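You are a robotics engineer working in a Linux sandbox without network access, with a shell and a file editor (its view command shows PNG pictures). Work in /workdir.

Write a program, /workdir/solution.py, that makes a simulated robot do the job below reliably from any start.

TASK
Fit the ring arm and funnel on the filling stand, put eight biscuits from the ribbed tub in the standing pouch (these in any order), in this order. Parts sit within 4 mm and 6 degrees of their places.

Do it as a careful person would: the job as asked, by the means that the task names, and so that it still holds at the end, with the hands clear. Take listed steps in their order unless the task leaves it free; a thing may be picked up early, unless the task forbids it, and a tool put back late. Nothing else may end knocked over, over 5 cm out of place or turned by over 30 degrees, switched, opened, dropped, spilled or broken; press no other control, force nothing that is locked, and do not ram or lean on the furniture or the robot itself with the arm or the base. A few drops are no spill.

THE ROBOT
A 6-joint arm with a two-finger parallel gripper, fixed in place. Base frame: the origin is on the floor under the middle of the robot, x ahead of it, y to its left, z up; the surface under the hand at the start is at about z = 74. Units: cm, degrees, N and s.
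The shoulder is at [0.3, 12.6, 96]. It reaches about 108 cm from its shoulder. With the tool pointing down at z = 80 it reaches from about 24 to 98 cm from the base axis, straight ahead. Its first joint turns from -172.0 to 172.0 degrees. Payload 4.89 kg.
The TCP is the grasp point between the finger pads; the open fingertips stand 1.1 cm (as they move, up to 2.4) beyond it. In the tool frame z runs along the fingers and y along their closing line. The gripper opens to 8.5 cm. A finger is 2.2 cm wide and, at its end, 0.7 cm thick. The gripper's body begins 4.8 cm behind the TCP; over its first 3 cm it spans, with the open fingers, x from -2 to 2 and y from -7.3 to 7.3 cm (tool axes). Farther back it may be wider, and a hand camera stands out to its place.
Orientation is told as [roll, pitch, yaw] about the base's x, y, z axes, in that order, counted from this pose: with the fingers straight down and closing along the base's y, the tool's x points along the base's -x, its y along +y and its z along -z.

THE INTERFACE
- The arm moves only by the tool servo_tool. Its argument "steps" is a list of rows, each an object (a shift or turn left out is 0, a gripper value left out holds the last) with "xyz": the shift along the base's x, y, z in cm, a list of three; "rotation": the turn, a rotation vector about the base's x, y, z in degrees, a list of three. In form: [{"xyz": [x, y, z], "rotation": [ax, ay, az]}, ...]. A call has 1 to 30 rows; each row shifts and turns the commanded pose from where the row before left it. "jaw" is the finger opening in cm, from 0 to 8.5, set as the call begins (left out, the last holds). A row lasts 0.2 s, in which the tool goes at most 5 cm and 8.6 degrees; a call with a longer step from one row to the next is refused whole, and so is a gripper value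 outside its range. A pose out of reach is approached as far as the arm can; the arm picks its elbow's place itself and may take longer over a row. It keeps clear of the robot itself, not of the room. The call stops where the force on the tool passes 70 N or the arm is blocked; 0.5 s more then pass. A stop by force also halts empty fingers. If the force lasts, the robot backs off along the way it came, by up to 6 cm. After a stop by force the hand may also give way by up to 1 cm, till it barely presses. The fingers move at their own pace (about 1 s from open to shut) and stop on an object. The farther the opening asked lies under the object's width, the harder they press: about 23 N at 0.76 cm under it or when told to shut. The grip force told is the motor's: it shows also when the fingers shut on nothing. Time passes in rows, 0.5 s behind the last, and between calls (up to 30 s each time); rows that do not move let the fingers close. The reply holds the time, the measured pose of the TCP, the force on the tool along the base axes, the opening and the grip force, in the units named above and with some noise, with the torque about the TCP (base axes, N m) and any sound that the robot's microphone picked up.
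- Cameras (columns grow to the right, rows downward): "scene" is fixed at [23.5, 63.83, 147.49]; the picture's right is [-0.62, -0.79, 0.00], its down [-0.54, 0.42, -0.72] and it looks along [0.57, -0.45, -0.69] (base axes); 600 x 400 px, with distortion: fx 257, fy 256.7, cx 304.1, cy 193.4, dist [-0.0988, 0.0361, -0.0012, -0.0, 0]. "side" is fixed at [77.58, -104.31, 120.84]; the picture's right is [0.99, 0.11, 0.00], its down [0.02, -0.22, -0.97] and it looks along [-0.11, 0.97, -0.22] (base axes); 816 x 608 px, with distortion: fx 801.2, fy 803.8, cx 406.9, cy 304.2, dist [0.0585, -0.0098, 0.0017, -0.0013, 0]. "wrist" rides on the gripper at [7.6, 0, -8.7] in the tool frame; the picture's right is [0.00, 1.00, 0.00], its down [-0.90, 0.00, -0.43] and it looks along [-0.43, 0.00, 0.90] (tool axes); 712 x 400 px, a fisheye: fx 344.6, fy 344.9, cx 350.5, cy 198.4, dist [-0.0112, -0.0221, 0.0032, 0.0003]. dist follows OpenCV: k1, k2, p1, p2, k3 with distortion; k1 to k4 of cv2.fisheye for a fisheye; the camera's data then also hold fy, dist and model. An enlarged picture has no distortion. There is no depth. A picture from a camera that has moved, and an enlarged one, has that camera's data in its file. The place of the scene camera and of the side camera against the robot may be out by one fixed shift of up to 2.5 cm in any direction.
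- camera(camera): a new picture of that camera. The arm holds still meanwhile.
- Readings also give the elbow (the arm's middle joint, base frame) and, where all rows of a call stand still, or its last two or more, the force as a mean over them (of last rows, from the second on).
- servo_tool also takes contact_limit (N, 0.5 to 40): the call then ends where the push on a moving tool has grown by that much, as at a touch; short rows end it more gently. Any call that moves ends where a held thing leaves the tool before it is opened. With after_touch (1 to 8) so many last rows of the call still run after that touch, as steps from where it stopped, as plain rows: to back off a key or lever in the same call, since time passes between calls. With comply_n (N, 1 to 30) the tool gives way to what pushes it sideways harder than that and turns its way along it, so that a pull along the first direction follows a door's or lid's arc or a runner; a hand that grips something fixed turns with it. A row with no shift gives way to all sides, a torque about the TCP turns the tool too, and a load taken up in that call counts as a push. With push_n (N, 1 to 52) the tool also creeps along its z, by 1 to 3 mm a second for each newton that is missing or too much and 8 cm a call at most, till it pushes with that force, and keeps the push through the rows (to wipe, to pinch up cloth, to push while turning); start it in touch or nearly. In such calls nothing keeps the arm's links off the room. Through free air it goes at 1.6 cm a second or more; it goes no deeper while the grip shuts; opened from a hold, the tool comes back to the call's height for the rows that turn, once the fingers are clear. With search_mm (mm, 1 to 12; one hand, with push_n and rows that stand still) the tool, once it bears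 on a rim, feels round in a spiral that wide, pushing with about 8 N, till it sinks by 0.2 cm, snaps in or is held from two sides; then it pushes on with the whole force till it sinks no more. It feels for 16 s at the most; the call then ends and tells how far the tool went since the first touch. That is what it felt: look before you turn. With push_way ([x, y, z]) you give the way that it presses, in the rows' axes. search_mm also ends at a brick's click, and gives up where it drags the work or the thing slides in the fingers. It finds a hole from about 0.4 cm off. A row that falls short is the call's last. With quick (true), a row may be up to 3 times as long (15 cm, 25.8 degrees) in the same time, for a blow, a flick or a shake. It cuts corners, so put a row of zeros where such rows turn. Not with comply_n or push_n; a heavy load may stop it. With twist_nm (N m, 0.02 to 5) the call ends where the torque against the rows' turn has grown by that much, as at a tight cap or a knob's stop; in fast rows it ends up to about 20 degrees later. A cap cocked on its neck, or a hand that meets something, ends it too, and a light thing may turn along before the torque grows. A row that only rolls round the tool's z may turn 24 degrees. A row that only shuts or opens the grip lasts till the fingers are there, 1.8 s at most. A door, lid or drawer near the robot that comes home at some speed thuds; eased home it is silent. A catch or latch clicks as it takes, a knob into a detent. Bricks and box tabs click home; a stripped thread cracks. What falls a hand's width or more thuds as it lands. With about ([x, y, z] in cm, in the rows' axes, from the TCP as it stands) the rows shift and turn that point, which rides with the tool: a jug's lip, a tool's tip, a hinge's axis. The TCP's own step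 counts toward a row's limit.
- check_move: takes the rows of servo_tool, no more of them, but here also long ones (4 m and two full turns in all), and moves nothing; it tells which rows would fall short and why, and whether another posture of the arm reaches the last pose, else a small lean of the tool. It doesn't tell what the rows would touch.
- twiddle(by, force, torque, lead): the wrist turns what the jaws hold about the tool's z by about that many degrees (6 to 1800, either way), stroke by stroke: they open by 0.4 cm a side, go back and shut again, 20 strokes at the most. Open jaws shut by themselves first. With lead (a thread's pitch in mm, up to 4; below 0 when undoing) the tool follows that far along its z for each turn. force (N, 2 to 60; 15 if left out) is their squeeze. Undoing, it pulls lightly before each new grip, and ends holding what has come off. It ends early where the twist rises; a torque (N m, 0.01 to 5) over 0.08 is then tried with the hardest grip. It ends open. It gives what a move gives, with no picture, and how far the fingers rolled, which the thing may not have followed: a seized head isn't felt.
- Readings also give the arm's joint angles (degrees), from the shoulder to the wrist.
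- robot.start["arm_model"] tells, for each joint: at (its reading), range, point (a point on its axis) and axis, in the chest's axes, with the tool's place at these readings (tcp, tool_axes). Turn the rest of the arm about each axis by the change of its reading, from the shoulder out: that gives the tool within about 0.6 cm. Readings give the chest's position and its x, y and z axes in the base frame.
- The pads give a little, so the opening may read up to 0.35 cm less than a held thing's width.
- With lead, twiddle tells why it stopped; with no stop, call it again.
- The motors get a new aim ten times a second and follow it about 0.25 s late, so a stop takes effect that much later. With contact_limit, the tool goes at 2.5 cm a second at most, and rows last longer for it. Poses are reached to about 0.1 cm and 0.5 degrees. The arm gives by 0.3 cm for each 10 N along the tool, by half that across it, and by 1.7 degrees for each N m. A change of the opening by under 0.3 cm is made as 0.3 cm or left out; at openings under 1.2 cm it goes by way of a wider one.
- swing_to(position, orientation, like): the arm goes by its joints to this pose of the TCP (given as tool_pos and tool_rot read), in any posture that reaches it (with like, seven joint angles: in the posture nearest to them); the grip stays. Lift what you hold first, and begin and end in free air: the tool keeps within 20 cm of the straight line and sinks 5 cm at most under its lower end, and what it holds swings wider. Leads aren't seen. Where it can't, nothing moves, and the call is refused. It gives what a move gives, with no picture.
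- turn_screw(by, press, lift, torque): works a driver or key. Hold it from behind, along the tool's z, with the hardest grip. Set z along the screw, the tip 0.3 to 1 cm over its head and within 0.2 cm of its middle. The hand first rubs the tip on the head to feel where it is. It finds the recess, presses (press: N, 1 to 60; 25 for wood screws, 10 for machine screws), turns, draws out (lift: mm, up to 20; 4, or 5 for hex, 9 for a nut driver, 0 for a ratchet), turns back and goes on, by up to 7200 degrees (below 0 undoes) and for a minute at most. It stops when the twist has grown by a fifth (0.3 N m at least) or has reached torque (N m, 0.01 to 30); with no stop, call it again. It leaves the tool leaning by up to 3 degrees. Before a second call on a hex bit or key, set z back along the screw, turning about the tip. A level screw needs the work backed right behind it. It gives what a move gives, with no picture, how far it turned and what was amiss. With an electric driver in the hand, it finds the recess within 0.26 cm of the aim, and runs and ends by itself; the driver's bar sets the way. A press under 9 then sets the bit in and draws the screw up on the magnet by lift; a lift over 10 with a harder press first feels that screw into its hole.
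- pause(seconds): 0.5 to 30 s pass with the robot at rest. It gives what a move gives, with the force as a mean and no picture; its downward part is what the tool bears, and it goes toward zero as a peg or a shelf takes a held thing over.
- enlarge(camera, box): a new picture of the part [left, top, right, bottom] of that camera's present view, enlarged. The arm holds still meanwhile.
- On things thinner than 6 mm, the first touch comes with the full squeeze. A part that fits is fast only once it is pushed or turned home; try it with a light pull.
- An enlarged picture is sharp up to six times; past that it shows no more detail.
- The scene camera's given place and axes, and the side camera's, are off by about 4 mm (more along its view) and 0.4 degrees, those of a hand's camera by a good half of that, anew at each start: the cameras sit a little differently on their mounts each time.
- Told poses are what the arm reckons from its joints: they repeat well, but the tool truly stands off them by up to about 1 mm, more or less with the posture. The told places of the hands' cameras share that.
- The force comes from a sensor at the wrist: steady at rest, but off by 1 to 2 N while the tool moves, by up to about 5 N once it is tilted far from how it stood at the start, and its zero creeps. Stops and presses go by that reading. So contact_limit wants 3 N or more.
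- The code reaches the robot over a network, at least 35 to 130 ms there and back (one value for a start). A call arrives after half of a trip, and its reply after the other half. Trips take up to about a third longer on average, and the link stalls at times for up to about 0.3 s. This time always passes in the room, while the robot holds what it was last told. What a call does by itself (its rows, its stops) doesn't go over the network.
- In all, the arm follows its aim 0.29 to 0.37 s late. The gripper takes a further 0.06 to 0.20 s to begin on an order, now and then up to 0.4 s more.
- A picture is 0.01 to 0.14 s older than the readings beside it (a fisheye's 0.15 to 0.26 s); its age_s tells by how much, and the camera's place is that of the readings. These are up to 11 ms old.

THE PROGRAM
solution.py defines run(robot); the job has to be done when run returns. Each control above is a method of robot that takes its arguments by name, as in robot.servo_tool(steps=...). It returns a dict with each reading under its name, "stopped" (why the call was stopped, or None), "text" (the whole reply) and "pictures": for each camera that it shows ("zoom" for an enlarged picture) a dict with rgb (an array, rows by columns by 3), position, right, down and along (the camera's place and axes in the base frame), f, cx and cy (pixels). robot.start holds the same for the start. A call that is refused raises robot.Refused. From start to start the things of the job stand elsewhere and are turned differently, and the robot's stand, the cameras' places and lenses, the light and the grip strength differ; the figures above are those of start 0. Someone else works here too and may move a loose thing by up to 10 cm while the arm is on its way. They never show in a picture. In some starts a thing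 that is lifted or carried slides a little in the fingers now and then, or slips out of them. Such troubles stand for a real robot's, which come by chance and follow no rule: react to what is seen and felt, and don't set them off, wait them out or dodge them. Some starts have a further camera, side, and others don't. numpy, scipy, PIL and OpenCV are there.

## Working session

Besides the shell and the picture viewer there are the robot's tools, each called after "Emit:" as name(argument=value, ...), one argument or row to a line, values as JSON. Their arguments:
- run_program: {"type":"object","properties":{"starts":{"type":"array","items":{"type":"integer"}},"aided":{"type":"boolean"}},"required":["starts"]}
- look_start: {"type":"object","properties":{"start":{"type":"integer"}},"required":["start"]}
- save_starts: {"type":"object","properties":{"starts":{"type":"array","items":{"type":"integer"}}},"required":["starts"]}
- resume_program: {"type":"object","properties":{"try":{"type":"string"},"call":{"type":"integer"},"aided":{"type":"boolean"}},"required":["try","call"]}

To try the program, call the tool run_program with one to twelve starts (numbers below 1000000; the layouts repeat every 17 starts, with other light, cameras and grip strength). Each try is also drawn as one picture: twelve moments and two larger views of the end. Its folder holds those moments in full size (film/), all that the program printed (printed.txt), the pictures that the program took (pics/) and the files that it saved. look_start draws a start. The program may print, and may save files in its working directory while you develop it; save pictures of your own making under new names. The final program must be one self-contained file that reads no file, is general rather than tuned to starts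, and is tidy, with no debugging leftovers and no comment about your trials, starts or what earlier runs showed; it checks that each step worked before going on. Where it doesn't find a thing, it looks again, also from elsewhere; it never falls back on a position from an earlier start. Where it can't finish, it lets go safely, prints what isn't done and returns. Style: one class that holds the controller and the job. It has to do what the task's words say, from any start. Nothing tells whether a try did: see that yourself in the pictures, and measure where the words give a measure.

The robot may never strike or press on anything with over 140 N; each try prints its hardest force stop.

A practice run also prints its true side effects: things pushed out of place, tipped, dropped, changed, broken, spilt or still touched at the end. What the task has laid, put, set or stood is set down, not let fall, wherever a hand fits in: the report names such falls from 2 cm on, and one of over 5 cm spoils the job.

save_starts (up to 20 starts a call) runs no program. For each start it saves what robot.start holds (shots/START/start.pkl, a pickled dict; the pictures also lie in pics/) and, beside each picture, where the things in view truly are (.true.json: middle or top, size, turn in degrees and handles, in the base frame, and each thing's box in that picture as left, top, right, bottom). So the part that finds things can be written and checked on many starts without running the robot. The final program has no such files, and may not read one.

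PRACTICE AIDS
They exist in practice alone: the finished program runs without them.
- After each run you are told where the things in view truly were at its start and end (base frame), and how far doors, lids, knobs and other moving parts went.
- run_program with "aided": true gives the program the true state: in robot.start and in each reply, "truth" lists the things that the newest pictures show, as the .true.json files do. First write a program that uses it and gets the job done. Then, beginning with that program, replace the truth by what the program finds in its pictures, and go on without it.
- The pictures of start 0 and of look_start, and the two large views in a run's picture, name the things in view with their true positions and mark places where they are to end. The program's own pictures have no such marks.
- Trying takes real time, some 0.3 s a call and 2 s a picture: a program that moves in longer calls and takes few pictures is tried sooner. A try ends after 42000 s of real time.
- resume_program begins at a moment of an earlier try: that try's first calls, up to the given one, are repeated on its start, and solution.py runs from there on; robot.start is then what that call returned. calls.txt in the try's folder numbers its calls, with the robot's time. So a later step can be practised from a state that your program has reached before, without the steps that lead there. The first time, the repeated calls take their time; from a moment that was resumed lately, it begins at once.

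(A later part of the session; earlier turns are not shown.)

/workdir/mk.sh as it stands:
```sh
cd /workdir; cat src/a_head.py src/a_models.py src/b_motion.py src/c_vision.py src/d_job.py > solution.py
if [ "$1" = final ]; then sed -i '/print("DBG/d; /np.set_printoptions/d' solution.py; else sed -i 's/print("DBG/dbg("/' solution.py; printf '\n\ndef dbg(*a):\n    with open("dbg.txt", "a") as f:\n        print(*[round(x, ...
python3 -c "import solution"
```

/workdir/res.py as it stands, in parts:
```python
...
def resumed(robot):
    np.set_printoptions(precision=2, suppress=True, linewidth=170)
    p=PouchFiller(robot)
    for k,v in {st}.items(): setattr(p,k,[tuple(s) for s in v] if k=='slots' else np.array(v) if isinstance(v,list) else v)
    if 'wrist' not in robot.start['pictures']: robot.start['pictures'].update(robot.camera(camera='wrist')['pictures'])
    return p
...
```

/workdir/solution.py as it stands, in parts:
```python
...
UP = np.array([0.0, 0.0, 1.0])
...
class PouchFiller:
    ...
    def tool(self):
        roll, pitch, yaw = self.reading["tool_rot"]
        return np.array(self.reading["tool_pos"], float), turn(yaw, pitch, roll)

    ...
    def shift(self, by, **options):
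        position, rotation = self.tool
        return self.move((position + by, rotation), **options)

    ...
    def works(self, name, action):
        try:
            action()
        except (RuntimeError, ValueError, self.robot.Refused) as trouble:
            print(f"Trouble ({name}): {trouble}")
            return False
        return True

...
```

Emit:
run_program(
  starts=[88,89,90,91,92,93,94,95,96,97,98,99],
)

```text
start 88: the program ran to its end; ended at 687 s after 358 calls; force stops 0; side effects: fill biscuit broken; fill biscuit broken; fill biscuit broken; picture: runs/072_start88/film.png
truly, at the start (base frame, cm): ring arm middle [46.0, 17.3, 75.8], turned 14.0 degrees; wide funnel middle [70.1, 35.6, 78.3], turned -157.0 degrees; biscuit middle [80.2, -12.0, 76.4], turned -21.0 degrees; standing pouch middle [71.4, 9.2, 82.0]; biscuit middle [80.9, -8.0, 76.3], turned -32.0 degrees; biscuit middle [87.8, -10.8, 76.3], turned -21.0 degrees; biscuit middle [84.0, -17.9, 76.3], turned -32.0 degrees; biscuit middle [88.6, -6.9, 76.3], turned -32.0 degrees; biscuit middle [86.2, -14.5, 76.3], turned -21.0 degrees; biscuit middle [83.3, -4.6, 76.4], turned -21.0 degrees; biscuit middle [78.6, -15.6, 76.3], turned -21.0 degrees; ring rest middle [51.9, 16.6, 75.0], turned -40.0 degrees
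truly, at the end (base frame, cm): ring arm middle [73.2, 11.0, 95.2], turned -45.0 degrees; wide funnel middle [71.5, 9.2, 95.2], turned -156.0 degrees; biscuit middle [72.7, 11.0, 77.0], turned -36.0 degrees; standing pouch middle [71.0, 9.6, 82.1]; biscuit middle [68.9, 10.5, 76.3], turned -90.0 degrees; biscuit middle [67.9, 10.5, 76.6], turned -65.0 degrees; biscuit middle [70.1, 10.4, 76.0], turned -62.0 degrees; biscuit middle [71.2, 10.1, 75.8], turned -97.0 degrees; biscuit middle [71.7, 9.0, 76.1], turned -6.0 degrees; biscuit middle [73.0, 7.9, 75.7], turned 40.0 degrees; biscuit middle [68.7, 12.7, 76.9], turned -15.0 degrees
truly, parts that move: light switch rocker turns from -7 (shut) to 7 (open) degrees: 7 at the start, 7 to 7 on the way, 7 at the end
Done.

start 89: the program ran to its end; ended at 753 s after 370 calls; force stops 0; side effects: none; picture: runs/072_start89/film.png
truly, at the start (base frame, cm): ring arm middle [47.7, 16.5, 76.0], turned 146.0 degrees; wide funnel middle [68.0, 34.4, 78.3], turned 128.0 degrees; biscuit middle [88.0, -8.9, 76.3], turned -31.0 degrees; standing pouch middle [67.9, 5.7, 82.0]; biscuit middle [90.2, -5.5, 76.3], turned -31.0 degrees; biscuit middle [82.5, -5.5, 76.4], turned -31.0 degrees; biscuit middle [83.9, -1.6, 76.3], turned -42.0 degrees; biscuit middle [85.2, -11.9, 76.3], turned -42.0 degrees; biscuit middle [80.2, -8.7, 76.3], turned -31.0 degrees; biscuit middle [86.8, 1.3, 76.4], turned -31.0 degrees; biscuit middle [91.7, -1.8, 76.3], turned -42.0 degrees
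truly, at the end (base frame, cm): ring arm middle [69.7, 7.5, 95.2], turned -45.0 degrees; wide funnel middle [67.8, 5.6, 95.2], turned 124.0 degrees; biscuit middle [70.7, 6.3, 77.2], turned -42.0 degrees; standing pouch middle [68.1, 6.5, 82.1]; biscuit middle [70.3, 4.6, 75.3], turned 7.0 degrees; biscuit middle [66.2, 7.1, 75.2], turned -51.0 degrees; biscuit middle [67.2, 6.5, 75.8], turned -8.0 degrees; biscuit middle [68.7, 6.3, 76.3], turned 24.0 degrees; biscuit middle [69.7, 6.5, 76.5], turned -46.0 degrees; biscuit middle [65.5, 8.2, 76.2], turned -45.0 degrees; biscuit middle [65.9, 8.3, 77.1], turned -92.0 degrees
truly, parts that move: light switch rocker turns from -7 (shut) to 7 (open) degrees: 7 at the start, 7 to 7 on the way, 7 at the end
Done.

start 90: the program ran to its end; ended at 733 s after 378 calls; force stops 0; side effects: none; picture: runs/072_start90/film.png
truly, at the start (base frame, cm): ring arm middle [41.6, 30.8, 75.8], turned 37.0 degrees; wide funnel middle [65.7, 44.7, 78.3], turned -168.0 degrees; biscuit middle [68.8, -5.8, 76.4], turned -48.0 degrees; standing pouch middle [64.3, 16.3, 82.0]; biscuit middle [72.9, -10.8, 76.3], turned -49.0 degrees; biscuit middle [76.0, -8.2, 76.3], turned -49.0 degrees; biscuit middle [74.9, -0.7, 76.4], turned -48.0 degrees; biscuit middle [69.4, -12.8, 76.3], turned -60.0 degrees; biscuit middle [78.6, -5.1, 76.3], turned -60.0 degrees; biscuit middle [71.2, -2.6, 76.3], turned -59.0 degrees; biscuit middle [65.6, -8.2, 76.3], turned -49.0 degrees
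truly, at the end (base frame, cm): ring arm middle [66.2, 18.1, 95.2], turned -45.0 degrees; wide funnel middle [64.5, 16.2, 95.2], turned -169.0 degrees; biscuit middle [63.9, 19.4, 77.1], turned -31.0 degrees; standing pouch middle [64.5, 17.0, 82.1]; biscuit middle [65.9, 15.0, 75.3], turned 92.0 degrees; biscuit middle [65.0, 15.7, 75.9], turned -10.0 degrees; biscuit middle [65.8, 17.2, 77.1], turned 15.0 degrees; biscuit middle [63.7, 18.5, 76.7], turned -113.0 degrees; biscuit middle [65.5, 17.4, 76.0], turned -2.0 degrees; biscuit middle [61.9, 18.1, 75.2], turned -120.0 degrees; biscuit middle [66.8, 15.1, 76.9], turned -24.0 degrees
truly, parts that move: light switch rocker turns from -7 (shut) to 7 (open) degrees: 7 at the start, 7 to 7 on the way, 7 at the end
Done.

start 91: the program ran to its end; ended at 741 s after 372 calls; force stops 0; side effects: none; picture: runs/072_start91/film.png
truly, at the start (base frame, cm): ring arm middle [46.1, 22.5, 76.0], turned 153.0 degrees; wide funnel middle [55.1, 40.2, 78.3], turned -45.0 degrees; biscuit middle [65.3, -11.8, 76.3], turned -43.0 degrees; standing pouch middle [60.8, 12.7, 82.0]; biscuit middle [69.6, -16.0, 76.3], turned -54.0 degrees; biscuit middle [77.9, -7.4, 76.3], turned -54.0 degrees; biscuit middle [68.2, -9.1, 76.4], turned -43.0 degrees; biscuit middle [70.4, -5.6, 76.3], turned -54.0 degrees; biscuit middle [73.8, -3.3, 76.4], turned -43.0 degrees; biscuit middle [75.7, -10.7, 76.3], turned -43.0 degrees; biscuit middle [72.9, -13.6, 76.3], turned -43.0 degrees
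truly, at the end (base frame, cm): ring arm middle [62.6, 14.5, 95.2], turned -45.0 degrees; wide funnel middle [60.8, 12.8, 95.2], turned -44.0 degrees; biscuit middle [59.3, 14.9, 76.4], turned -9.0 degrees; standing pouch middle [60.7, 13.5, 82.1]; biscuit middle [60.1, 14.4, 75.9], turned -57.0 degrees; biscuit middle [62.3, 11.6, 76.4], turned 3.0 degrees; biscuit middle [61.0, 12.6, 75.7], turned -63.0 degrees; biscuit middle [62.0, 11.6, 75.2], turned -61.0 degrees; biscuit middle [58.0, 15.0, 75.2], turned -54.0 degrees; biscuit middle [62.9, 11.3, 76.9], turned 7.0 degrees; biscuit middle [63.3, 14.1, 77.3], turned -46.0 degrees
truly, parts that move: light switch rocker turns from -7 (shut) to 7 (open) degrees: 7 at the start, 7 to 7 on the way, 7 at the end
Done.

start 92: the program ran to its end; ended at 740 s after 380 calls; force stops 0; side effects: none; picture: runs/072_start92/film.png
truly, at the start (base frame, cm): ring arm middle [37.6, 16.6, 76.5], turned -11.0 degrees; wide funnel middle [58.9, 35.8, 78.3], turned -59.0 degrees; biscuit middle [71.6, -2.8, 76.4], turned -49.0 degrees; standing pouch middle [60.8, 12.7, 82.0]; biscuit middle [78.8, -5.3, 76.3], turned -50.0 degrees; biscuit middle [74.1, 0.4, 76.3], turned -60.0 degrees; biscuit middle [72.1, -9.8, 76.3], turned -61.0 degrees; biscuit middle [75.7, -7.8, 76.3], turned -50.0 degrees; biscuit middle [77.8, 2.2, 76.4], turned -49.0 degrees; biscuit middle [68.4, -5.2, 76.3], turned -50.0 degrees; biscuit middle [81.4, -2.3, 76.3], turned -61.0 degrees
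truly, at the end (base frame, cm): ring arm middle [62.6, 14.6, 95.2], turned -45.0 degrees; wide funnel middle [60.7, 12.8, 95.2], turned -57.0 degrees; biscuit middle [61.8, 15.0, 76.9], turned -28.0 degrees; standing pouch middle [60.9, 13.3, 82.1]; biscuit middle [62.5, 11.8, 76.5], turned -30.0 degrees; biscuit middle [59.0, 14.1, 75.8], turned -87.0 degrees; biscuit middle [62.6, 12.1, 75.8], turned -46.0 degrees; biscuit middle [62.5, 11.6, 75.2], turned -86.0 degrees; biscuit middle [58.7, 15.1, 75.2], turned 178.0 degrees; biscuit middle [61.0, 12.3, 76.8], turned -47.0 degrees; biscuit middle [59.7, 13.2, 77.0], turned -92.0 degrees
truly, parts that move: light switch rocker turns from -7 (shut) to 7 (open) degrees: 7 at the start, 7 to 7 on the way, 7 at the end
Done.

start 93: the program ran to its end; ended at 1425 s after 903 calls; force stops 0; side effects: none; picture: runs/072_start93/film.png
truly, at the start (base frame, cm): ring arm middle [59.8, 24.0, 76.1], turned -63.0 degrees; wide funnel middle [72.5, 39.5, 78.3], turned 153.0 degrees; biscuit middle [82.6, -1.5, 76.4], turned -54.0 degrees; standing pouch middle [78.5, 16.3, 82.0]; biscuit middle [79.2, -3.6, 76.3], turned -55.0 degrees; biscuit middle [89.2, 3.0, 76.4], turned -54.0 degrees; biscuit middle [82.5, -8.5, 76.3], turned -66.0 degrees; biscuit middle [92.4, -1.8, 76.3], turned -66.0 degrees; biscuit middle [86.2, -6.8, 76.3], turned -55.0 degrees; biscuit middle [89.6, -4.6, 76.3], turned -55.0 degrees; biscuit middle [85.4, 1.5, 76.3], turned -65.0 degrees
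truly, at the end (base frame, cm): ring arm middle [80.3, 18.1, 95.2], turned -45.0 degrees; wide funnel middle [78.5, 16.2, 95.2], turned 152.0 degrees; biscuit middle [78.7, 17.9, 76.8], turned -32.0 degrees; standing pouch middle [78.5, 16.4, 82.0]; biscuit middle [80.4, 14.8, 76.4], turned -50.0 degrees; biscuit middle [76.8, 16.8, 75.8], turned -67.0 degrees; biscuit middle [80.3, 16.0, 75.2], turned -59.0 degrees; biscuit middle [76.5, 17.7, 75.1], turned -115.0 degrees; biscuit middle [78.6, 15.0, 76.8], turned -26.0 degrees; biscuit middle [80.7, 15.0, 75.8], turned 77.0 degrees; biscuit middle [79.3, 18.5, 77.2], turned -37.0 degrees
truly, parts that move: light switch rocker turns from -7 (shut) to 7 (open) degrees: 7 at the start, 7 to 7 on the way, 7 at the end
Trouble (put biscuit 4 in): the biscuit does not show in the pouch
Trouble (put biscuit 8 in): the tub is empty
Trouble (put biscuit 8 in): the tub is empty
Trouble (put biscuit 8 in): the tub is empty
Trouble (put biscuit 8 in): the tub is empty
Trouble (put biscuit 8 in): the tub is empty
Not done: put biscuit 8 in; see that no biscuit has stayed behind

start 94: the program ran to its end; ended at 749 s after 372 calls; force stops 0; side effects: none; picture: runs/072_start94/film.png
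truly, at the start (base frame, cm): ring arm middle [48.1, 22.4, 75.9], turned 77.0 degrees; wide funnel middle [67.7, 45.8, 78.3], turned -106.0 degrees; biscuit middle [88.4, -1.7, 76.3], turned -46.0 degrees; standing pouch middle [67.9, 19.8, 82.0]; biscuit middle [81.0, 0.5, 76.3], turned -46.0 degrees; biscuit middle [89.8, 8.5, 76.4], turned -45.0 degrees; biscuit middle [86.3, 6.4, 76.3], turned -56.0 degrees; biscuit middle [91.4, 1.1, 76.3], turned -46.0 degrees; biscuit middle [85.0, -3.9, 76.3], turned -57.0 degrees; biscuit middle [84.0, 3.0, 76.4], turned -45.0 degrees; biscuit middle [93.8, 4.3, 76.3], turned -57.0 degrees
truly, at the end (base frame, cm): ring arm middle [69.7, 21.6, 95.2], turned -45.0 degrees; wide funnel middle [67.9, 19.9, 95.2], turned -105.0 degrees; biscuit middle [68.4, 22.1, 76.9], turned -23.0 degrees; standing pouch middle [68.2, 20.4, 82.1]; biscuit middle [67.5, 20.3, 75.2], turned -70.0 degrees; biscuit middle [66.4, 21.1, 76.0], turned -14.0 degrees; biscuit middle [72.1, 19.0, 76.9], turned 105.0 degrees; biscuit middle [69.3, 18.8, 75.9], turned -12.0 degrees; biscuit middle [68.7, 19.5, 76.5], turned -12.0 degrees; biscuit middle [71.0, 18.6, 77.9], turned -142.0 degrees; biscuit middle [69.8, 18.7, 75.3], turned -99.0 degrees
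Done.

start 95: the program ran to its end; ended at 718 s after 375 calls; force stops 0; side effects: none; picture: runs/072_start95/film.png
truly, at the start (base frame, cm): ring arm middle [47.4, 27.9, 76.4], turned -53.0 degrees; wide funnel middle [69.7, 42.9, 78.3], turned 146.0 degrees; biscuit middle [80.8, -9.8, 76.3], turned -55.0 degrees; standing pouch middle [71.4, 16.3, 82.0]; biscuit middle [87.0, -4.6, 76.3], turned -44.0 degrees; biscuit middle [85.2, 2.8, 76.4], turned -43.0 degrees; biscuit middle [79.5, -2.9, 76.4], turned -43.0 degrees; biscuit middle [89.2, -1.3, 76.3], turned -55.0 degrees; biscuit middle [81.7, 0.6, 76.3], turned -54.0 degrees; biscuit middle [76.6, -5.6, 76.3], turned -44.0 degrees; biscuit middle [84.1, -7.4, 76.3], turned -44.0 degrees
truly, at the end (base frame, cm): ring arm middle [73.2, 18.1, 95.2], turned -45.0 degrees; wide funnel middle [71.4, 16.3, 95.2], turned 146.0 degrees; biscuit middle [70.7, 17.2, 76.0], turned -27.0 degrees; standing pouch middle [71.0, 16.5, 82.0]; biscuit middle [72.5, 14.8, 76.0], turned -4.0 degrees; biscuit middle [71.2, 16.9, 75.3], turned -29.0 degrees; biscuit middle [73.3, 14.8, 75.4], turned -90.0 degrees; biscuit middle [71.3, 15.9, 77.0], turned -10.0 degrees; biscuit middle [68.8, 18.2, 75.8], turned -96.0 degrees; biscuit middle [68.5, 18.4, 76.5], turned -69.0 degrees; biscuit middle [73.4, 17.8, 77.1], turned -44.0 degrees
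truly, parts that move: light switch rocker turns from -7 (shut) to 7 (open) degrees: 7 at the start, 7 to 7 on the way, 7 at the end
Done.

start 96: the program ran to its end; ended at 767 s after 383 calls; force stops 0; side effects: none; picture: runs/072_start96/film.png
truly, at the start (base frame, cm): ring arm middle [50.3, 33.8, 76.4], turned -13.0 degrees; wide funnel middle [65.3, 50.9, 78.3], turned -144.0 degrees; biscuit middle [83.8, 9.1, 76.3], turned -69.0 degrees; standing pouch middle [71.4, 23.3, 82.0]; biscuit middle [87.7, 10.4, 76.4], turned -59.0 degrees; biscuit middle [84.0, 0.8, 76.3], turned -59.0 degrees; biscuit middle [90.6, 5.3, 76.3], turned -70.0 degrees; biscuit middle [77.3, 4.6, 76.3], turned -59.0 degrees; biscuit middle [80.2, -0.6, 76.3], turned -70.0 degrees; biscuit middle [87.5, 2.8, 76.3], turned -59.0 degrees; biscuit middle [80.8, 6.4, 76.4], turned -59.0 degrees
truly, at the end (base frame, cm): ring arm middle [73.3, 25.1, 95.2], turned -45.0 degrees; wide funnel middle [71.5, 23.2, 95.2], turned -146.0 degrees; biscuit middle [72.7, 26.0, 77.1], turned -30.0 degrees; standing pouch middle [71.4, 23.8, 82.0]; biscuit middle [73.3, 22.1, 75.2], turned 65.0 degrees; biscuit middle [70.4, 25.1, 75.9], turned -49.0 degrees; biscuit middle [69.2, 25.4, 75.5], turned -134.0 degrees; biscuit middle [72.6, 23.6, 75.8], turned 80.0 degrees; biscuit middle [73.8, 23.3, 76.5], turned -17.0 degrees; biscuit middle [72.0, 24.5, 77.2], turned -29.0 degrees; biscuit middle [71.6, 21.8, 76.8], turned -57.0 degrees
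truly, parts that move: light switch rocker turns from -7 (shut) to 7 (open) degrees: 7 at the start, 7 to 7 on the way, 7 at the end
Done.

start 97: the program ran to its end; ended at 763 s after 386 calls; force stops 0; side effects: none; picture: runs/072_start97/film.png
truly, at the start (base frame, cm): ring arm middle [48.3, 25.9, 76.5], turned 94.0 degrees; wide funnel middle [66.9, 46.8, 78.3], turned 155.0 degrees; biscuit middle [84.8, 0.6, 76.4], turned -59.0 degrees; standing pouch middle [71.4, 16.3, 82.0]; biscuit middle [81.3, -1.2, 76.3], turned -59.0 degrees; biscuit middle [84.1, -6.4, 76.3], turned -70.0 degrees; biscuit middle [94.6, -0.5, 76.3], turned -70.0 degrees; biscuit middle [91.8, 4.5, 76.4], turned -59.0 degrees; biscuit middle [91.5, -3.1, 76.3], turned -59.0 degrees; biscuit middle [88.0, -5.1, 76.3], turned -59.0 degrees; biscuit middle [87.8, 3.3, 76.3], turned -70.0 degrees
truly, at the end (base frame, cm): ring arm middle [73.2, 18.1, 95.2], turned -45.0 degrees; wide funnel middle [71.6, 16.2, 95.2], turned 154.0 degrees; biscuit middle [72.6, 18.7, 77.1], turned -34.0 degrees; standing pouch middle [71.3, 16.8, 82.1]; biscuit middle [74.2, 15.1, 76.7], turned -34.0 degrees; biscuit middle [68.4, 19.7, 77.2], turned -176.0 degrees; biscuit middle [70.7, 17.9, 76.4], turned 3.0 degrees; biscuit middle [71.9, 18.1, 76.6], turned -80.0 degrees; biscuit middle [70.9, 15.8, 75.3], turned 36.0 degrees; biscuit middle [73.2, 14.8, 76.1], turned 14.0 degrees; biscuit middle [72.2, 15.1, 75.7], turned 2.0 degrees
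truly, parts that move: light switch rocker turns from -7 (shut) to 7 (open) degrees: 7 at the start, 7 to 7 on the way, 7 at the end
Done.

start 98: the program ran to its end; ended at 734 s after 380 calls; force stops 0; side effects: none; picture: runs/072_start98/film.png
truly, at the start (base frame, cm): ring arm middle [49.5, 20.6, 76.4], turned -27.0 degrees; wide funnel middle [71.5, 45.6, 78.3], turned 56.0 degrees; biscuit middle [80.5, -6.8, 76.3], turned -64.0 degrees; standing pouch middle [71.4, 16.3, 82.0]; biscuit middle [83.1, 3.3, 76.3], turned -64.0 degrees; biscuit middle [86.9, 4.9, 76.4], turned -53.0 degrees; biscuit middle [90.3, 0.2, 76.3], turned -64.0 degrees; biscuit middle [87.5, -2.7, 76.3], turned -53.0 degrees; biscuit middle [84.2, -5.0, 76.3], turned -53.0 degrees; biscuit middle [80.4, 0.3, 76.4], turned -53.0 degrees; biscuit middle [77.1, -1.9, 76.3], turned -53.0 degrees
truly, at the end (base frame, cm): ring arm middle [73.2, 18.1, 95.2], turned -45.0 degrees; wide funnel middle [71.4, 16.4, 95.1], turned 56.0 degrees; biscuit middle [72.7, 19.3, 77.0], turned -27.0 degrees; standing pouch middle [71.5, 17.2, 82.0]; biscuit middle [68.9, 18.9, 75.8], turned -27.0 degrees; biscuit middle [73.5, 16.0, 75.3], turned -48.0 degrees; biscuit middle [69.6, 18.6, 75.2], turned -86.0 degrees; biscuit middle [72.8, 18.3, 76.5], turned -46.0 degrees; biscuit middle [72.1, 15.7, 76.3], turned -95.0 degrees; biscuit middle [69.0, 18.5, 76.5], turned -69.0 degrees; biscuit middle [73.1, 17.3, 76.3], turned -35.0 degrees
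truly, parts that move: light switch rocker turns from -7 (shut) to 7 (open) degrees: 7 at the start, 7 to 7 on the way, 7 at the end
Done.

start 99: the program ran to its end; ended at 205 s after 129 calls; force stops 0; side effects: fill pouch was pushed out of place; picture: runs/072_start99/film.png
truly, at the start (base frame, cm): ring arm middle [46.0, 31.2, 75.8], turned 51.0 degrees; wide funnel middle [63.9, 41.2, 78.3], turned -141.0 degrees; biscuit middle [87.1, 6.5, 76.3], turned -70.0 degrees; standing pouch middle [67.9, 19.8, 82.0]; biscuit middle [90.8, 0.1, 76.3], turned -59.0 degrees; biscuit middle [87.3, -1.9, 76.3], turned -59.0 degrees; biscuit middle [93.9, 2.7, 76.3], turned -70.0 degrees; biscuit middle [91.1, 7.7, 76.4], turned -59.0 degrees; biscuit middle [80.6, 2.0, 76.3], turned -59.0 degrees; biscuit middle [83.5, -3.2, 76.3], turned -70.0 degrees; biscuit middle [84.1, 3.8, 76.4], turned -59.0 degrees
truly, at the end (base frame, cm): ring arm middle [69.7, 21.6, 95.2], turned -45.0 degrees; wide funnel middle [72.1, 42.8, 78.7], turned -124.0 degrees; biscuit middle [87.1, 6.5, 76.3], turned -70.0 degrees; standing pouch middle [60.4, 8.8, 81.2]; biscuit middle [90.8, 0.1, 76.3], turned -59.0 degrees; biscuit middle [87.3, -1.9, 76.3], turned -59.0 degrees; biscuit middle [93.9, 2.7, 76.3], turned -70.0 degrees; biscuit middle [91.1, 7.7, 76.4], turned -59.0 degrees; biscuit middle [80.6, 2.0, 76.3], turned -59.0 degrees; biscuit middle [83.5, -3.2, 76.3], turned -70.0 degrees; biscuit middle [84.1, 3.8, 76.4], turned -59.0 degrees
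truly, parts that move: light switch rocker turns from -7 (shut) to 7 (open) degrees: 7 at the start, 7 to 7 on the way, 7 at the end
Trouble (fit the funnel): stopped in row 5: the held thing left the tool; the commanded pose is now the measured one
Trouble (fit the funnel): stopped in row 9: the held thing left the tool; the commanded pose is now the measured one
Trouble (fit the funnel): the funnel is not to be seen
Trouble (fit the funnel): the funnel is not to be seen
Trouble (fit the funnel): the funnel is not to be seen
Not done: fit the funnel; lay the pouch down; put biscuit 1 in; make room for biscuit 2; put biscuit 2 in; make room for biscuit 3; put biscuit 3 in; make room for biscuit 4; put biscuit 4 in; make room for biscuit 5; put biscuit 5 in; make room for biscuit 6; put biscuit 6 in; make room for biscuit 7; put biscuit 7 in; make room for biscuit 8; put biscuit 8 in; see that no biscuit has stayed behind; put the pouch back; see that the funnel still sits
```

```bash
cd /workdir; cp solution.py final_072.py; P=runs/072_start99/pics; ls $P | grep png | tail -32 | tr '\n' ' '; awk '$2>=85 && $2<=160' runs/072_start99/calls.txt | tr '\n' ';'; sh mk.sh
```

```text
003_wrist.png 007_zoom.png 011_zoom.png 015_zoom.png 019_zoom.png 023_zoom.png 037_zoom.png 041_zoom.png 044_wrist.png 052_wrist.png 061_zoom.png 064_zoom.png 068_zoom.png 072_zoom.png 082_wrist.png 085_zoom.png 089_zoom.png 100_wrist.png 104_wrist.png 107_wrist.png 111_wrist.png 114_wrist.png 120_wrist.png 123_wrist.png 127_wrist.png 130_wrist.png 134_wrist.png 139_wrist.png 143_wrist.png 146_wrist.png 150_wrist.png 153_wrist.png 49 87.0 s servo_tool;50 88.1 s pause;51 88.2 s enlarge;52 91.0 s servo_tool;53 92.1 s pause;54 92.3 s enlarge;55 96.0 s servo_tool;56 97.1 s pause;57 97.2 s enlarge;58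 100.0 s servo_tool;59 101.5 s servo_tool;60 103.1 s servo_tool;61 104.6 s servo_tool;62 106.3 s servo_tool;63 109.6 s servo_tool;64 110.7 s pause;65 110.8 s camera;66 114.2 s servo_tool;67 115.4 s pause;68 115.5 s enlarge;69 119.3 s servo_tool;70 120.4 s pause;71 120.5 s enlarge;72 123.2 s servo_tool;73 124.8 s servo_tool;74 126.5 s servo_tool;75 128.7 s servo_tool;76 130.0 s servo_tool;77 131.3 s servo_tool;78 134.4 s servo_tool;79 135.5 s pause;80 135.7 s camera;81 137.6 s servo_tool;82 138.7 s pause;83 138.8 s camera;84 142.6 s servo_tool;85 143.7 s pause;86 143.8 s camera;87 146.9 s servo_tool;88 148.0 s pause;89 148.1 s camera;90 151.7 s servo_tool;91 152.8 s pause;92 152.9 s camera;93 153.8 s servo_tool;94 155.5 s servo_tool;95 158.2 s servo_tool;96 159.4 s pause;97 159.5 s camera;
```

View /workdir/runs/072_start99/film.png

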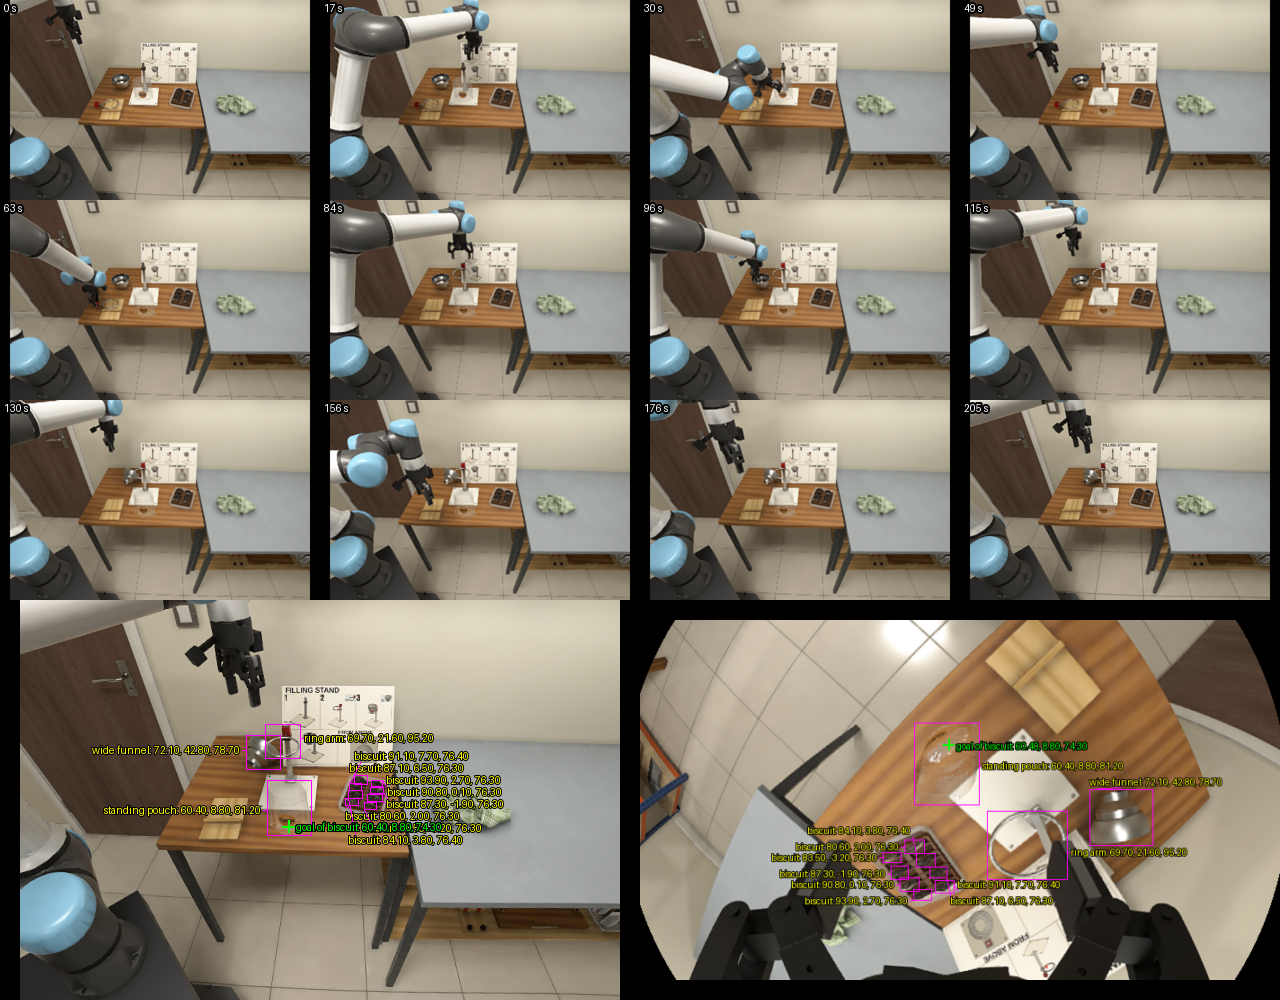

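Emit:
run_program(
  starts=[88],
)

```text
start 88: the program ran to its end; ended at 689 s after 361 calls; force stops 0; side effects: fill biscuit broken; fill biscuit broken; fill biscuit broken; picture: runs/073_start88/film.png
truly, at the start (base frame, cm): ring arm middle [46.0, 17.3, 75.8], turned 14.0 degrees; wide funnel middle [70.1, 35.6, 78.3], turned -157.0 degrees; biscuit middle [80.2, -12.0, 76.4], turned -21.0 degrees; standing pouch middle [71.4, 9.2, 82.0]; biscuit middle [80.9, -8.0, 76.3], turned -32.0 degrees; biscuit middle [87.8, -10.8, 76.3], turned -21.0 degrees; biscuit middle [84.0, -17.9, 76.3], turned -32.0 degrees; biscuit middle [88.6, -6.9, 76.3], turned -32.0 degrees; biscuit middle [86.2, -14.5, 76.3], turned -21.0 degrees; biscuit middle [83.3, -4.6, 76.4], turned -21.0 degrees; biscuit middle [78.6, -15.6, 76.3], turned -21.0 degrees; ring rest middle [51.9, 16.6, 75.0], turned -40.0 degrees
truly, at the end (base frame, cm): ring arm middle [73.3, 11.0, 95.2], turned -45.0 degrees; wide funnel middle [71.5, 9.1, 95.2], turned -157.0 degrees; biscuit middle [71.6, 9.9, 76.6], turned -17.0 degrees; standing pouch middle [71.4, 9.4, 82.1]; biscuit middle [72.7, 8.4, 75.2], turned 47.0 degrees; biscuit middle [69.1, 10.6, 75.2], turned -80.0 degrees; biscuit middle [70.4, 10.8, 75.5], turned -54.0 degrees; biscuit middle [72.5, 9.1, 75.7], turned 47.0 degrees; biscuit middle [73.3, 7.8, 76.1], turned -6.0 degrees; biscuit middle [69.8, 10.3, 76.1], turned -52.0 degrees; biscuit middle [73.2, 8.0, 76.7], turned -5.0 degrees
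truly, parts that move: light switch rocker turns from -7 (shut) to 7 (open) degrees: 7 at the start, 7 to 7 on the way, 7 at the end
Done.
```

```bash
cd /workdir; grep -v state runs/073_start88/dbg.txt | grep -E "grasp|gain|^ tub" | sed 's/  */ /g' | tr '\n' ';'; echo; cat runs/073_start88/printed.txt; for d in runs/071_* runs/061_*; do echo "$d $(grep state $d/dbg.txt | tail -1 | grep -o "'strength.*") $(grep -A1 '^ tub' $d/dbg.txt | grep grasp | awk '{printf "%s/%s ",$2,$3}')"; done
```

```text
 grasp 0.16 41.4; grasp 2.52 41.9; grasp 0.4 38.2; grasp 0.16 42.2; tub [ 83.59 -10.95 74. 0. 0. -22.4 ] 0.56 (-3.2, 6.1) -0.8; grasp 0.52 38.8; gain 0.0 9.68; grasp 0.16 42.0; tub [ 83.66 -11. 74. 0. 0. -22.92] 0.75 (-3.2, 2.03) -0.8; grasp 0.48 39.2; gain 0.06 8.62; grasp 0.16 42.1; tub [ 83.69 -11. 74. 0. 0. -22.56] 0.75 (-3.2, -2.03) 0.2; grasp 0.56 38.2; gain 0.64 8.7; grasp 0.16 41.8; tub [ 83.69 -10.95 74. 0. 0. -22.46] 0.68 (-3.2, -6.1) -0.2; grasp 0.48 38.7; gain 0.01 8.84; grasp 0.16 41.9; tub [ 83.83 -11.08 74. 0. 0. -22.54] 0.86 (3.2, 6.1) -0.6; grasp 0.52 38.7; gain 0.13 9.7; grasp 0.16 41.8; tub [ 83.86 -11. 74. 0. 0. -22.67] 0.88 (3.2, 2.03) 0.0; grasp 0.52 39.5; gain 0.3 8.95; grasp 0.16 41.4; tub [ 83.87 -11.03 74. 0. 0. -22.53] 0.93 (3.2, -2.03) -0.3; grasp 0.52 39.5; gain 0.15 9.75; grasp 0.16 41.8; tub [ 83.91 -11.01 74. 0. 0. -22.58] 0.83 (3.2, -6.1) -0.8; grasp 0.48 38.6; gain 0.18 7.19; grasp 0.16 41.8; grasp 0.16 41.8;
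Done.
runs/071_start76 'strength': 28.3} 0.73/12.4 0.66/10.5 0.73/11.8 0.66/11.5 0.66/11.2 0.66/12.1 0.66/11.5 0.66/11.0 
runs/071_start77 'strength': 21.2} 0.66/20.2 0.62/19.6 0.7/20.6 0.66/21.2 0.62/19.9 0.66/21.1 0.66/20.7 0.62/20.2 
runs/071_start78 'strength': 27.4} 0.64/23.6 0.58/25.4 0.64/24.5 0.61/25.1 0.58/24.8 0.61/24.0 0.64/25.0 0.61/25.0 
runs/071_start79 'strength': 41.1} 0.72/16.6 0.64/15.9 0.67/16.2 0.67/15.9 0.64/15.8 0.67/15.8 0.67/15.1 0.64/16.4 
runs/071_start80 'strength': 21.2} 0.67/20.0 0.64/20.5 0.67/20.7 0.64/19.9 0.64/19.9 0.67/20.5 0.64/20.4 0.64/20.6 
runs/071_start81 'strength': 26.3} 0.72/11.6 0.65/9.8 0.72/11.5 0.68/10.7 0.65/9.9 0.68/11.2 0.68/10.6 0.65/10.6 
runs/071_start82 'strength': 22.2} 0.67/21.7 0.64/21.1 0.67/21.5 0.67/21.4 0.64/20.8 0.67/22.2 0.67/21.5 0.67/21.0 
runs/071_start83 'strength': 35.4} 0.72/14.9 0.64/13.7 0.68/14.3 0.68/14.5 0.68/13.3 0.68/14.2 0.68/14.0 0.64/13.8 
runs/071_start84 'strength': 39.4} 0.68/16.1 0.65/15.2 0.68/15.8 0.68/15.6 0.65/14.7 0.68/15.2 0.68/15.4 0.68/14.8 
runs/071_start85 'strength': 44.2} 0.65/41.1 0.61/41.8 0.61/39.0 0.61/42.4 0.58/41.7 0.58/41.7 0.58/41.8 0.61/42.2 
runs/071_start86 'strength': 41.4} 0.68/16.9 0.64/15.5 0.68/16.9 0.68/16.4 0.64/15.8 0.68/15.5 0.68/16.2 0.64/15.6 
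runs/071_start87 'strength': 21.3} 0.67/20.6 0.64/20.2 0.67/20.7 0.67/20.0 0.64/19.6 0.67/20.7 0.67/20.6 0.67/20.2 
runs/061_start61 'strength': 42.1} 0.68/16.7 0.65/16.0 0.68/16.6 0.68/16.7 0.65/16.7 0.68/16.0 0.68/16.4 0.65/16.9 
runs/061_start62 'strength': 29.2} 0.67/11.9 0.64/11.7 0.67/12.4 0.67/11.9 0.67/11.5 0.67/12.4 0.67/11.7 0.67/11.6 
runs/061_start63 'strength': 33.3} 0.68/13.8 0.65/12.7 0.68/13.5 0.68/13.5 0.65/13.2 0.68/13.5 0.68/13.9 0.65/12.8 
runs/061_start64 'strength': 26.7} 0.63/23.6 0.6/24.4 0.69/23.2 0.63/22.6 0.6/24.3 0.69/24.5 0.69/23.8 0.6/24.6 
runs/061_start65 'strength': 44.3} 0.73/17.9 0.65/16.9 0.68/17.7 0.68/17.4 0.65/17.3 0.68/17.4 0.68/17.3 0.65/17.2 
runs/061_start66 'strength': 26.5} 0.73/11.7 0.68/10.0 0.73/11.3 0.68/11.0 0.64/10.2 0.73/11.1 0.68/11.0 0.64/10.2 
runs/061_start67 'strength': 45.5} 0.72/17.8 0.67/17.5 0.72/18.7 0.67/18.5 0.64/17.7 0.67/17.4 0.67/18.4 0.64/17.6 
runs/061_start68 'strength': 34.6} 0.68/31.6 0.6/32.4 0.6/31.3 0.68/32.1 0.6/33.0 0.6/30.9 0.64/31.7 0.64/32.4 
runs/061_start69 'strength': 24.1} 0.66/23.5 0.63/22.7 0.66/24.0 0.66/23.1 0.63/23.3 0.66/22.9 0.66/24.1 0.63/23.6 
runs/061_start73 'strength': 33.4} 0.68/14.3 0.68/12.7 0.72/13.9 0.68/13.3 0.64/12.7 0.68/13.8 0.68/13.6 0.64/13.4 
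runs/061_start74 'strength': 35.5} 0.6/32.0 0.6/32.6 0.64/31.7 0.6/32.5 0.56/32.5 0.56/32.5 0.6/32.3 0.56/32.4 
runs/061_start75 'strength': 36.3} 0.71/14.4 0.65/13.7 0.71/14.8 0.68/15.1 0.65/13.6 0.68/14.4 0.68/14.1 0.65/13.9 
```

```bash
cd /workdir; cat > j.sh <<'EOT'
sh mk.sh; python3 res.py $1 "biscuit 1"; cat >> solution.py <<'EOF'
def run(robot):
    p=resumed(robot); sj=p.set_jaw
    def show(o): sj(o); return (o,p.reading['grip_width'],p.reading['finger_force'])
    out=[]
    for o in (0.6,0.5,0.4,0.35,0.3,0.28,0.24,0.2):
        sj(0); sj(2.8); out.append(show(o))
    print('empty',out, [show(o) for o in (2.8,4,2.8,1.5,2.8)])
    def hook(o):
        if p.tool[0][2]<80 and o<1:
            out=[]
            for o in (0.6,0.55,0.5,0.45,0.4,0.35,0.32,0.3,0.28,0.24):
                out.append(show(o)); sj(2.8); p.shift(4*UP); sj(0); sj(2.8); p.shift(-4*UP,step=2)
            print('biscuit',out); raise RuntimeError
        sj(o)
    p.set_jaw=hook
    p.works('x',p.take_biscuit)
EOF
EOT
sh j.sh 073_start88; python3 res.py 071_start86 "biscuit 1"; python3 res.py 071_start85 "biscuit 1"; sh j.sh 073_start88
```

```text
 step put biscuit 1 in 150.7 call 87
 step put biscuit 1 in 166.3 call 98
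 step put biscuit 1 in 153.9 call 87
 step put biscuit 1 in 150.7 call 87
```

```bash
cd /workdir && cat j.sh && cat mk.sh && wc -l src/*.py && tail -40 solution.py
```

```text
sh mk.sh; python3 res.py $1 "biscuit 1"; cat >> solution.py <<'EOF'
def run(robot):
    p=resumed(robot); sj=p.set_jaw
    def show(o): sj(o); return (o,p.reading['grip_width'],p.reading['finger_force'])
    out=[]
    for o in (0.6,0.5,0.4,0.35,0.3,0.28,0.24,0.2):
        sj(0); sj(2.8); out.append(show(o))
    print('empty',out, [show(o) for o in (2.8,4,2.8,1.5,2.8)])
    def hook(o):
        if p.tool[0][2]<80 and o<1:
            out=[]
            for o in (0.6,0.55,0.5,0.45,0.4,0.35,0.32,0.3,0.28,0.24):
                out.append(show(o)); sj(2.8); p.shift(4*UP); sj(0); sj(2.8); p.shift(-4*UP,step=2)
            print('biscuit',out); raise RuntimeError
        sj(o)
    p.set_jaw=hook
    p.works('x',p.take_biscuit)
EOF
cd /workdir; cat src/a_head.py src/a_models.py src/b_motion.py src/c_vision.py src/d_job.py > solution.py
if [ "$1" = final ]; then sed -i '/print("DBG/d; /np.set_printoptions/d' solution.py; else sed -i 's/print("DBG/dbg("/' solution.py; printf '\n\ndef dbg(*a):\n    with open("dbg.txt", "a") as f:\n        print(*[round(x, 2) if isinstance(x, float) else x for x in a], file=f)\n' >> solution.py; fi
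python3 -c "import solution"
   75 src/a_head.py
   66 src/a_models.py
  132 src/b_motion.py
  127 src/c_vision.py
  644 src/d_job.py
 1044 total


def run(robot):
    PouchFiller(robot).run()


def dbg(*a):
    with open("dbg.txt", "a") as f:
        print(*[round(x, 2) if isinstance(x, float) else x for x in a], file=f)


def resumed(robot):
    np.set_printoptions(precision=2, suppress=True, linewidth=170)
    p=PouchFiller(robot)
    for k,v in {'stand': [77.862, 15.725, 74.0, 0.0, 0.0, 44.921], 'bias': [-0.064, -0.015, 0.129, -0.043, 0.0, -0.026], 'tub': [82.8, -11.2, 74.0, 0.0, 0.0, -23.079], 'pouch': [69.368, 29.329, 76.4, -0.756, 0.0, 113.574], 'slots': [[-3.2, 6.1], [-3.2, 2.03], [-3.2, -2.03], [-3.2, -6.1], [3.2, 6.1], [3.2, 2.03], [3.2, -2.03], [3.2, -6.1]], 'opening': 2.5, 'strength': 42.2}.items(): setattr(p,k,[tuple(s) for s in v] if k=='slots' else np.array(v) if isinstance(v,list) else v)
    if 'wrist' not in robot.start['pictures']: robot.start['pictures'].update(robot.camera(camera='wrist')['pictures'])
    return p
def zoom(p,P,rad,cam='scene'):
    k=p.robot.start['pictures'].get(cam) or p.robot.start['pictures'].setdefault(cam,p.robot.camera(camera=cam)['pictures'][cam])
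    q=np.array([k['right'],k['down'],k['along']])@(P-np.array(k['position'])); u=q[:2]/q[2]*k['f']+[k['cx'],k['cy']]; h=rad/q[2]*k['f']
    return p.robot.enlarge(camera=cam,box=[int(v) for v in (*(u-h),*(u+h))])
def inhand(p):
    pos,rot=p.tool; T=[t for t in p.robot.camera(camera='wrist')['truth'] if t['name']=='biscuit']
    t=min(T,key=lambda t:np.linalg.norm(t['centre']-pos)); return np.round(rot.inv().apply(t['centre']-pos),2).tolist(),p.reading['grip_width'],p.reading['finger_force']
def run(robot):
    p=resumed(robot); sj=p.set_jaw
    def show(o): sj(o); return (o,p.reading['grip_width'],p.reading['finger_force'])
    out=[]
    for o in (0.6,0.5,0.4,0.35,0.3,0.28,0.24,0.2):
        sj(0); sj(2.8); out.append(show(o))
    print('empty',out, [show(o) for o in (2.8,4,2.8,1.5,2.8)])
    def hook(o):
        if p.tool[0][2]<80 and o<1:
            out=[]
            for o in (0.6,0.55,0.5,0.45,0.4,0.35,0.32,0.3,0.28,0.24):
                out.append(show(o)); sj(2.8); p.shift(4*UP); sj(0); sj(2.8); p.shift(-4*UP,step=2)
            print('biscuit',out); raise RuntimeError
        sj(o)
    p.set_jaw=hook
    p.works('x',p.take_biscuit)
```

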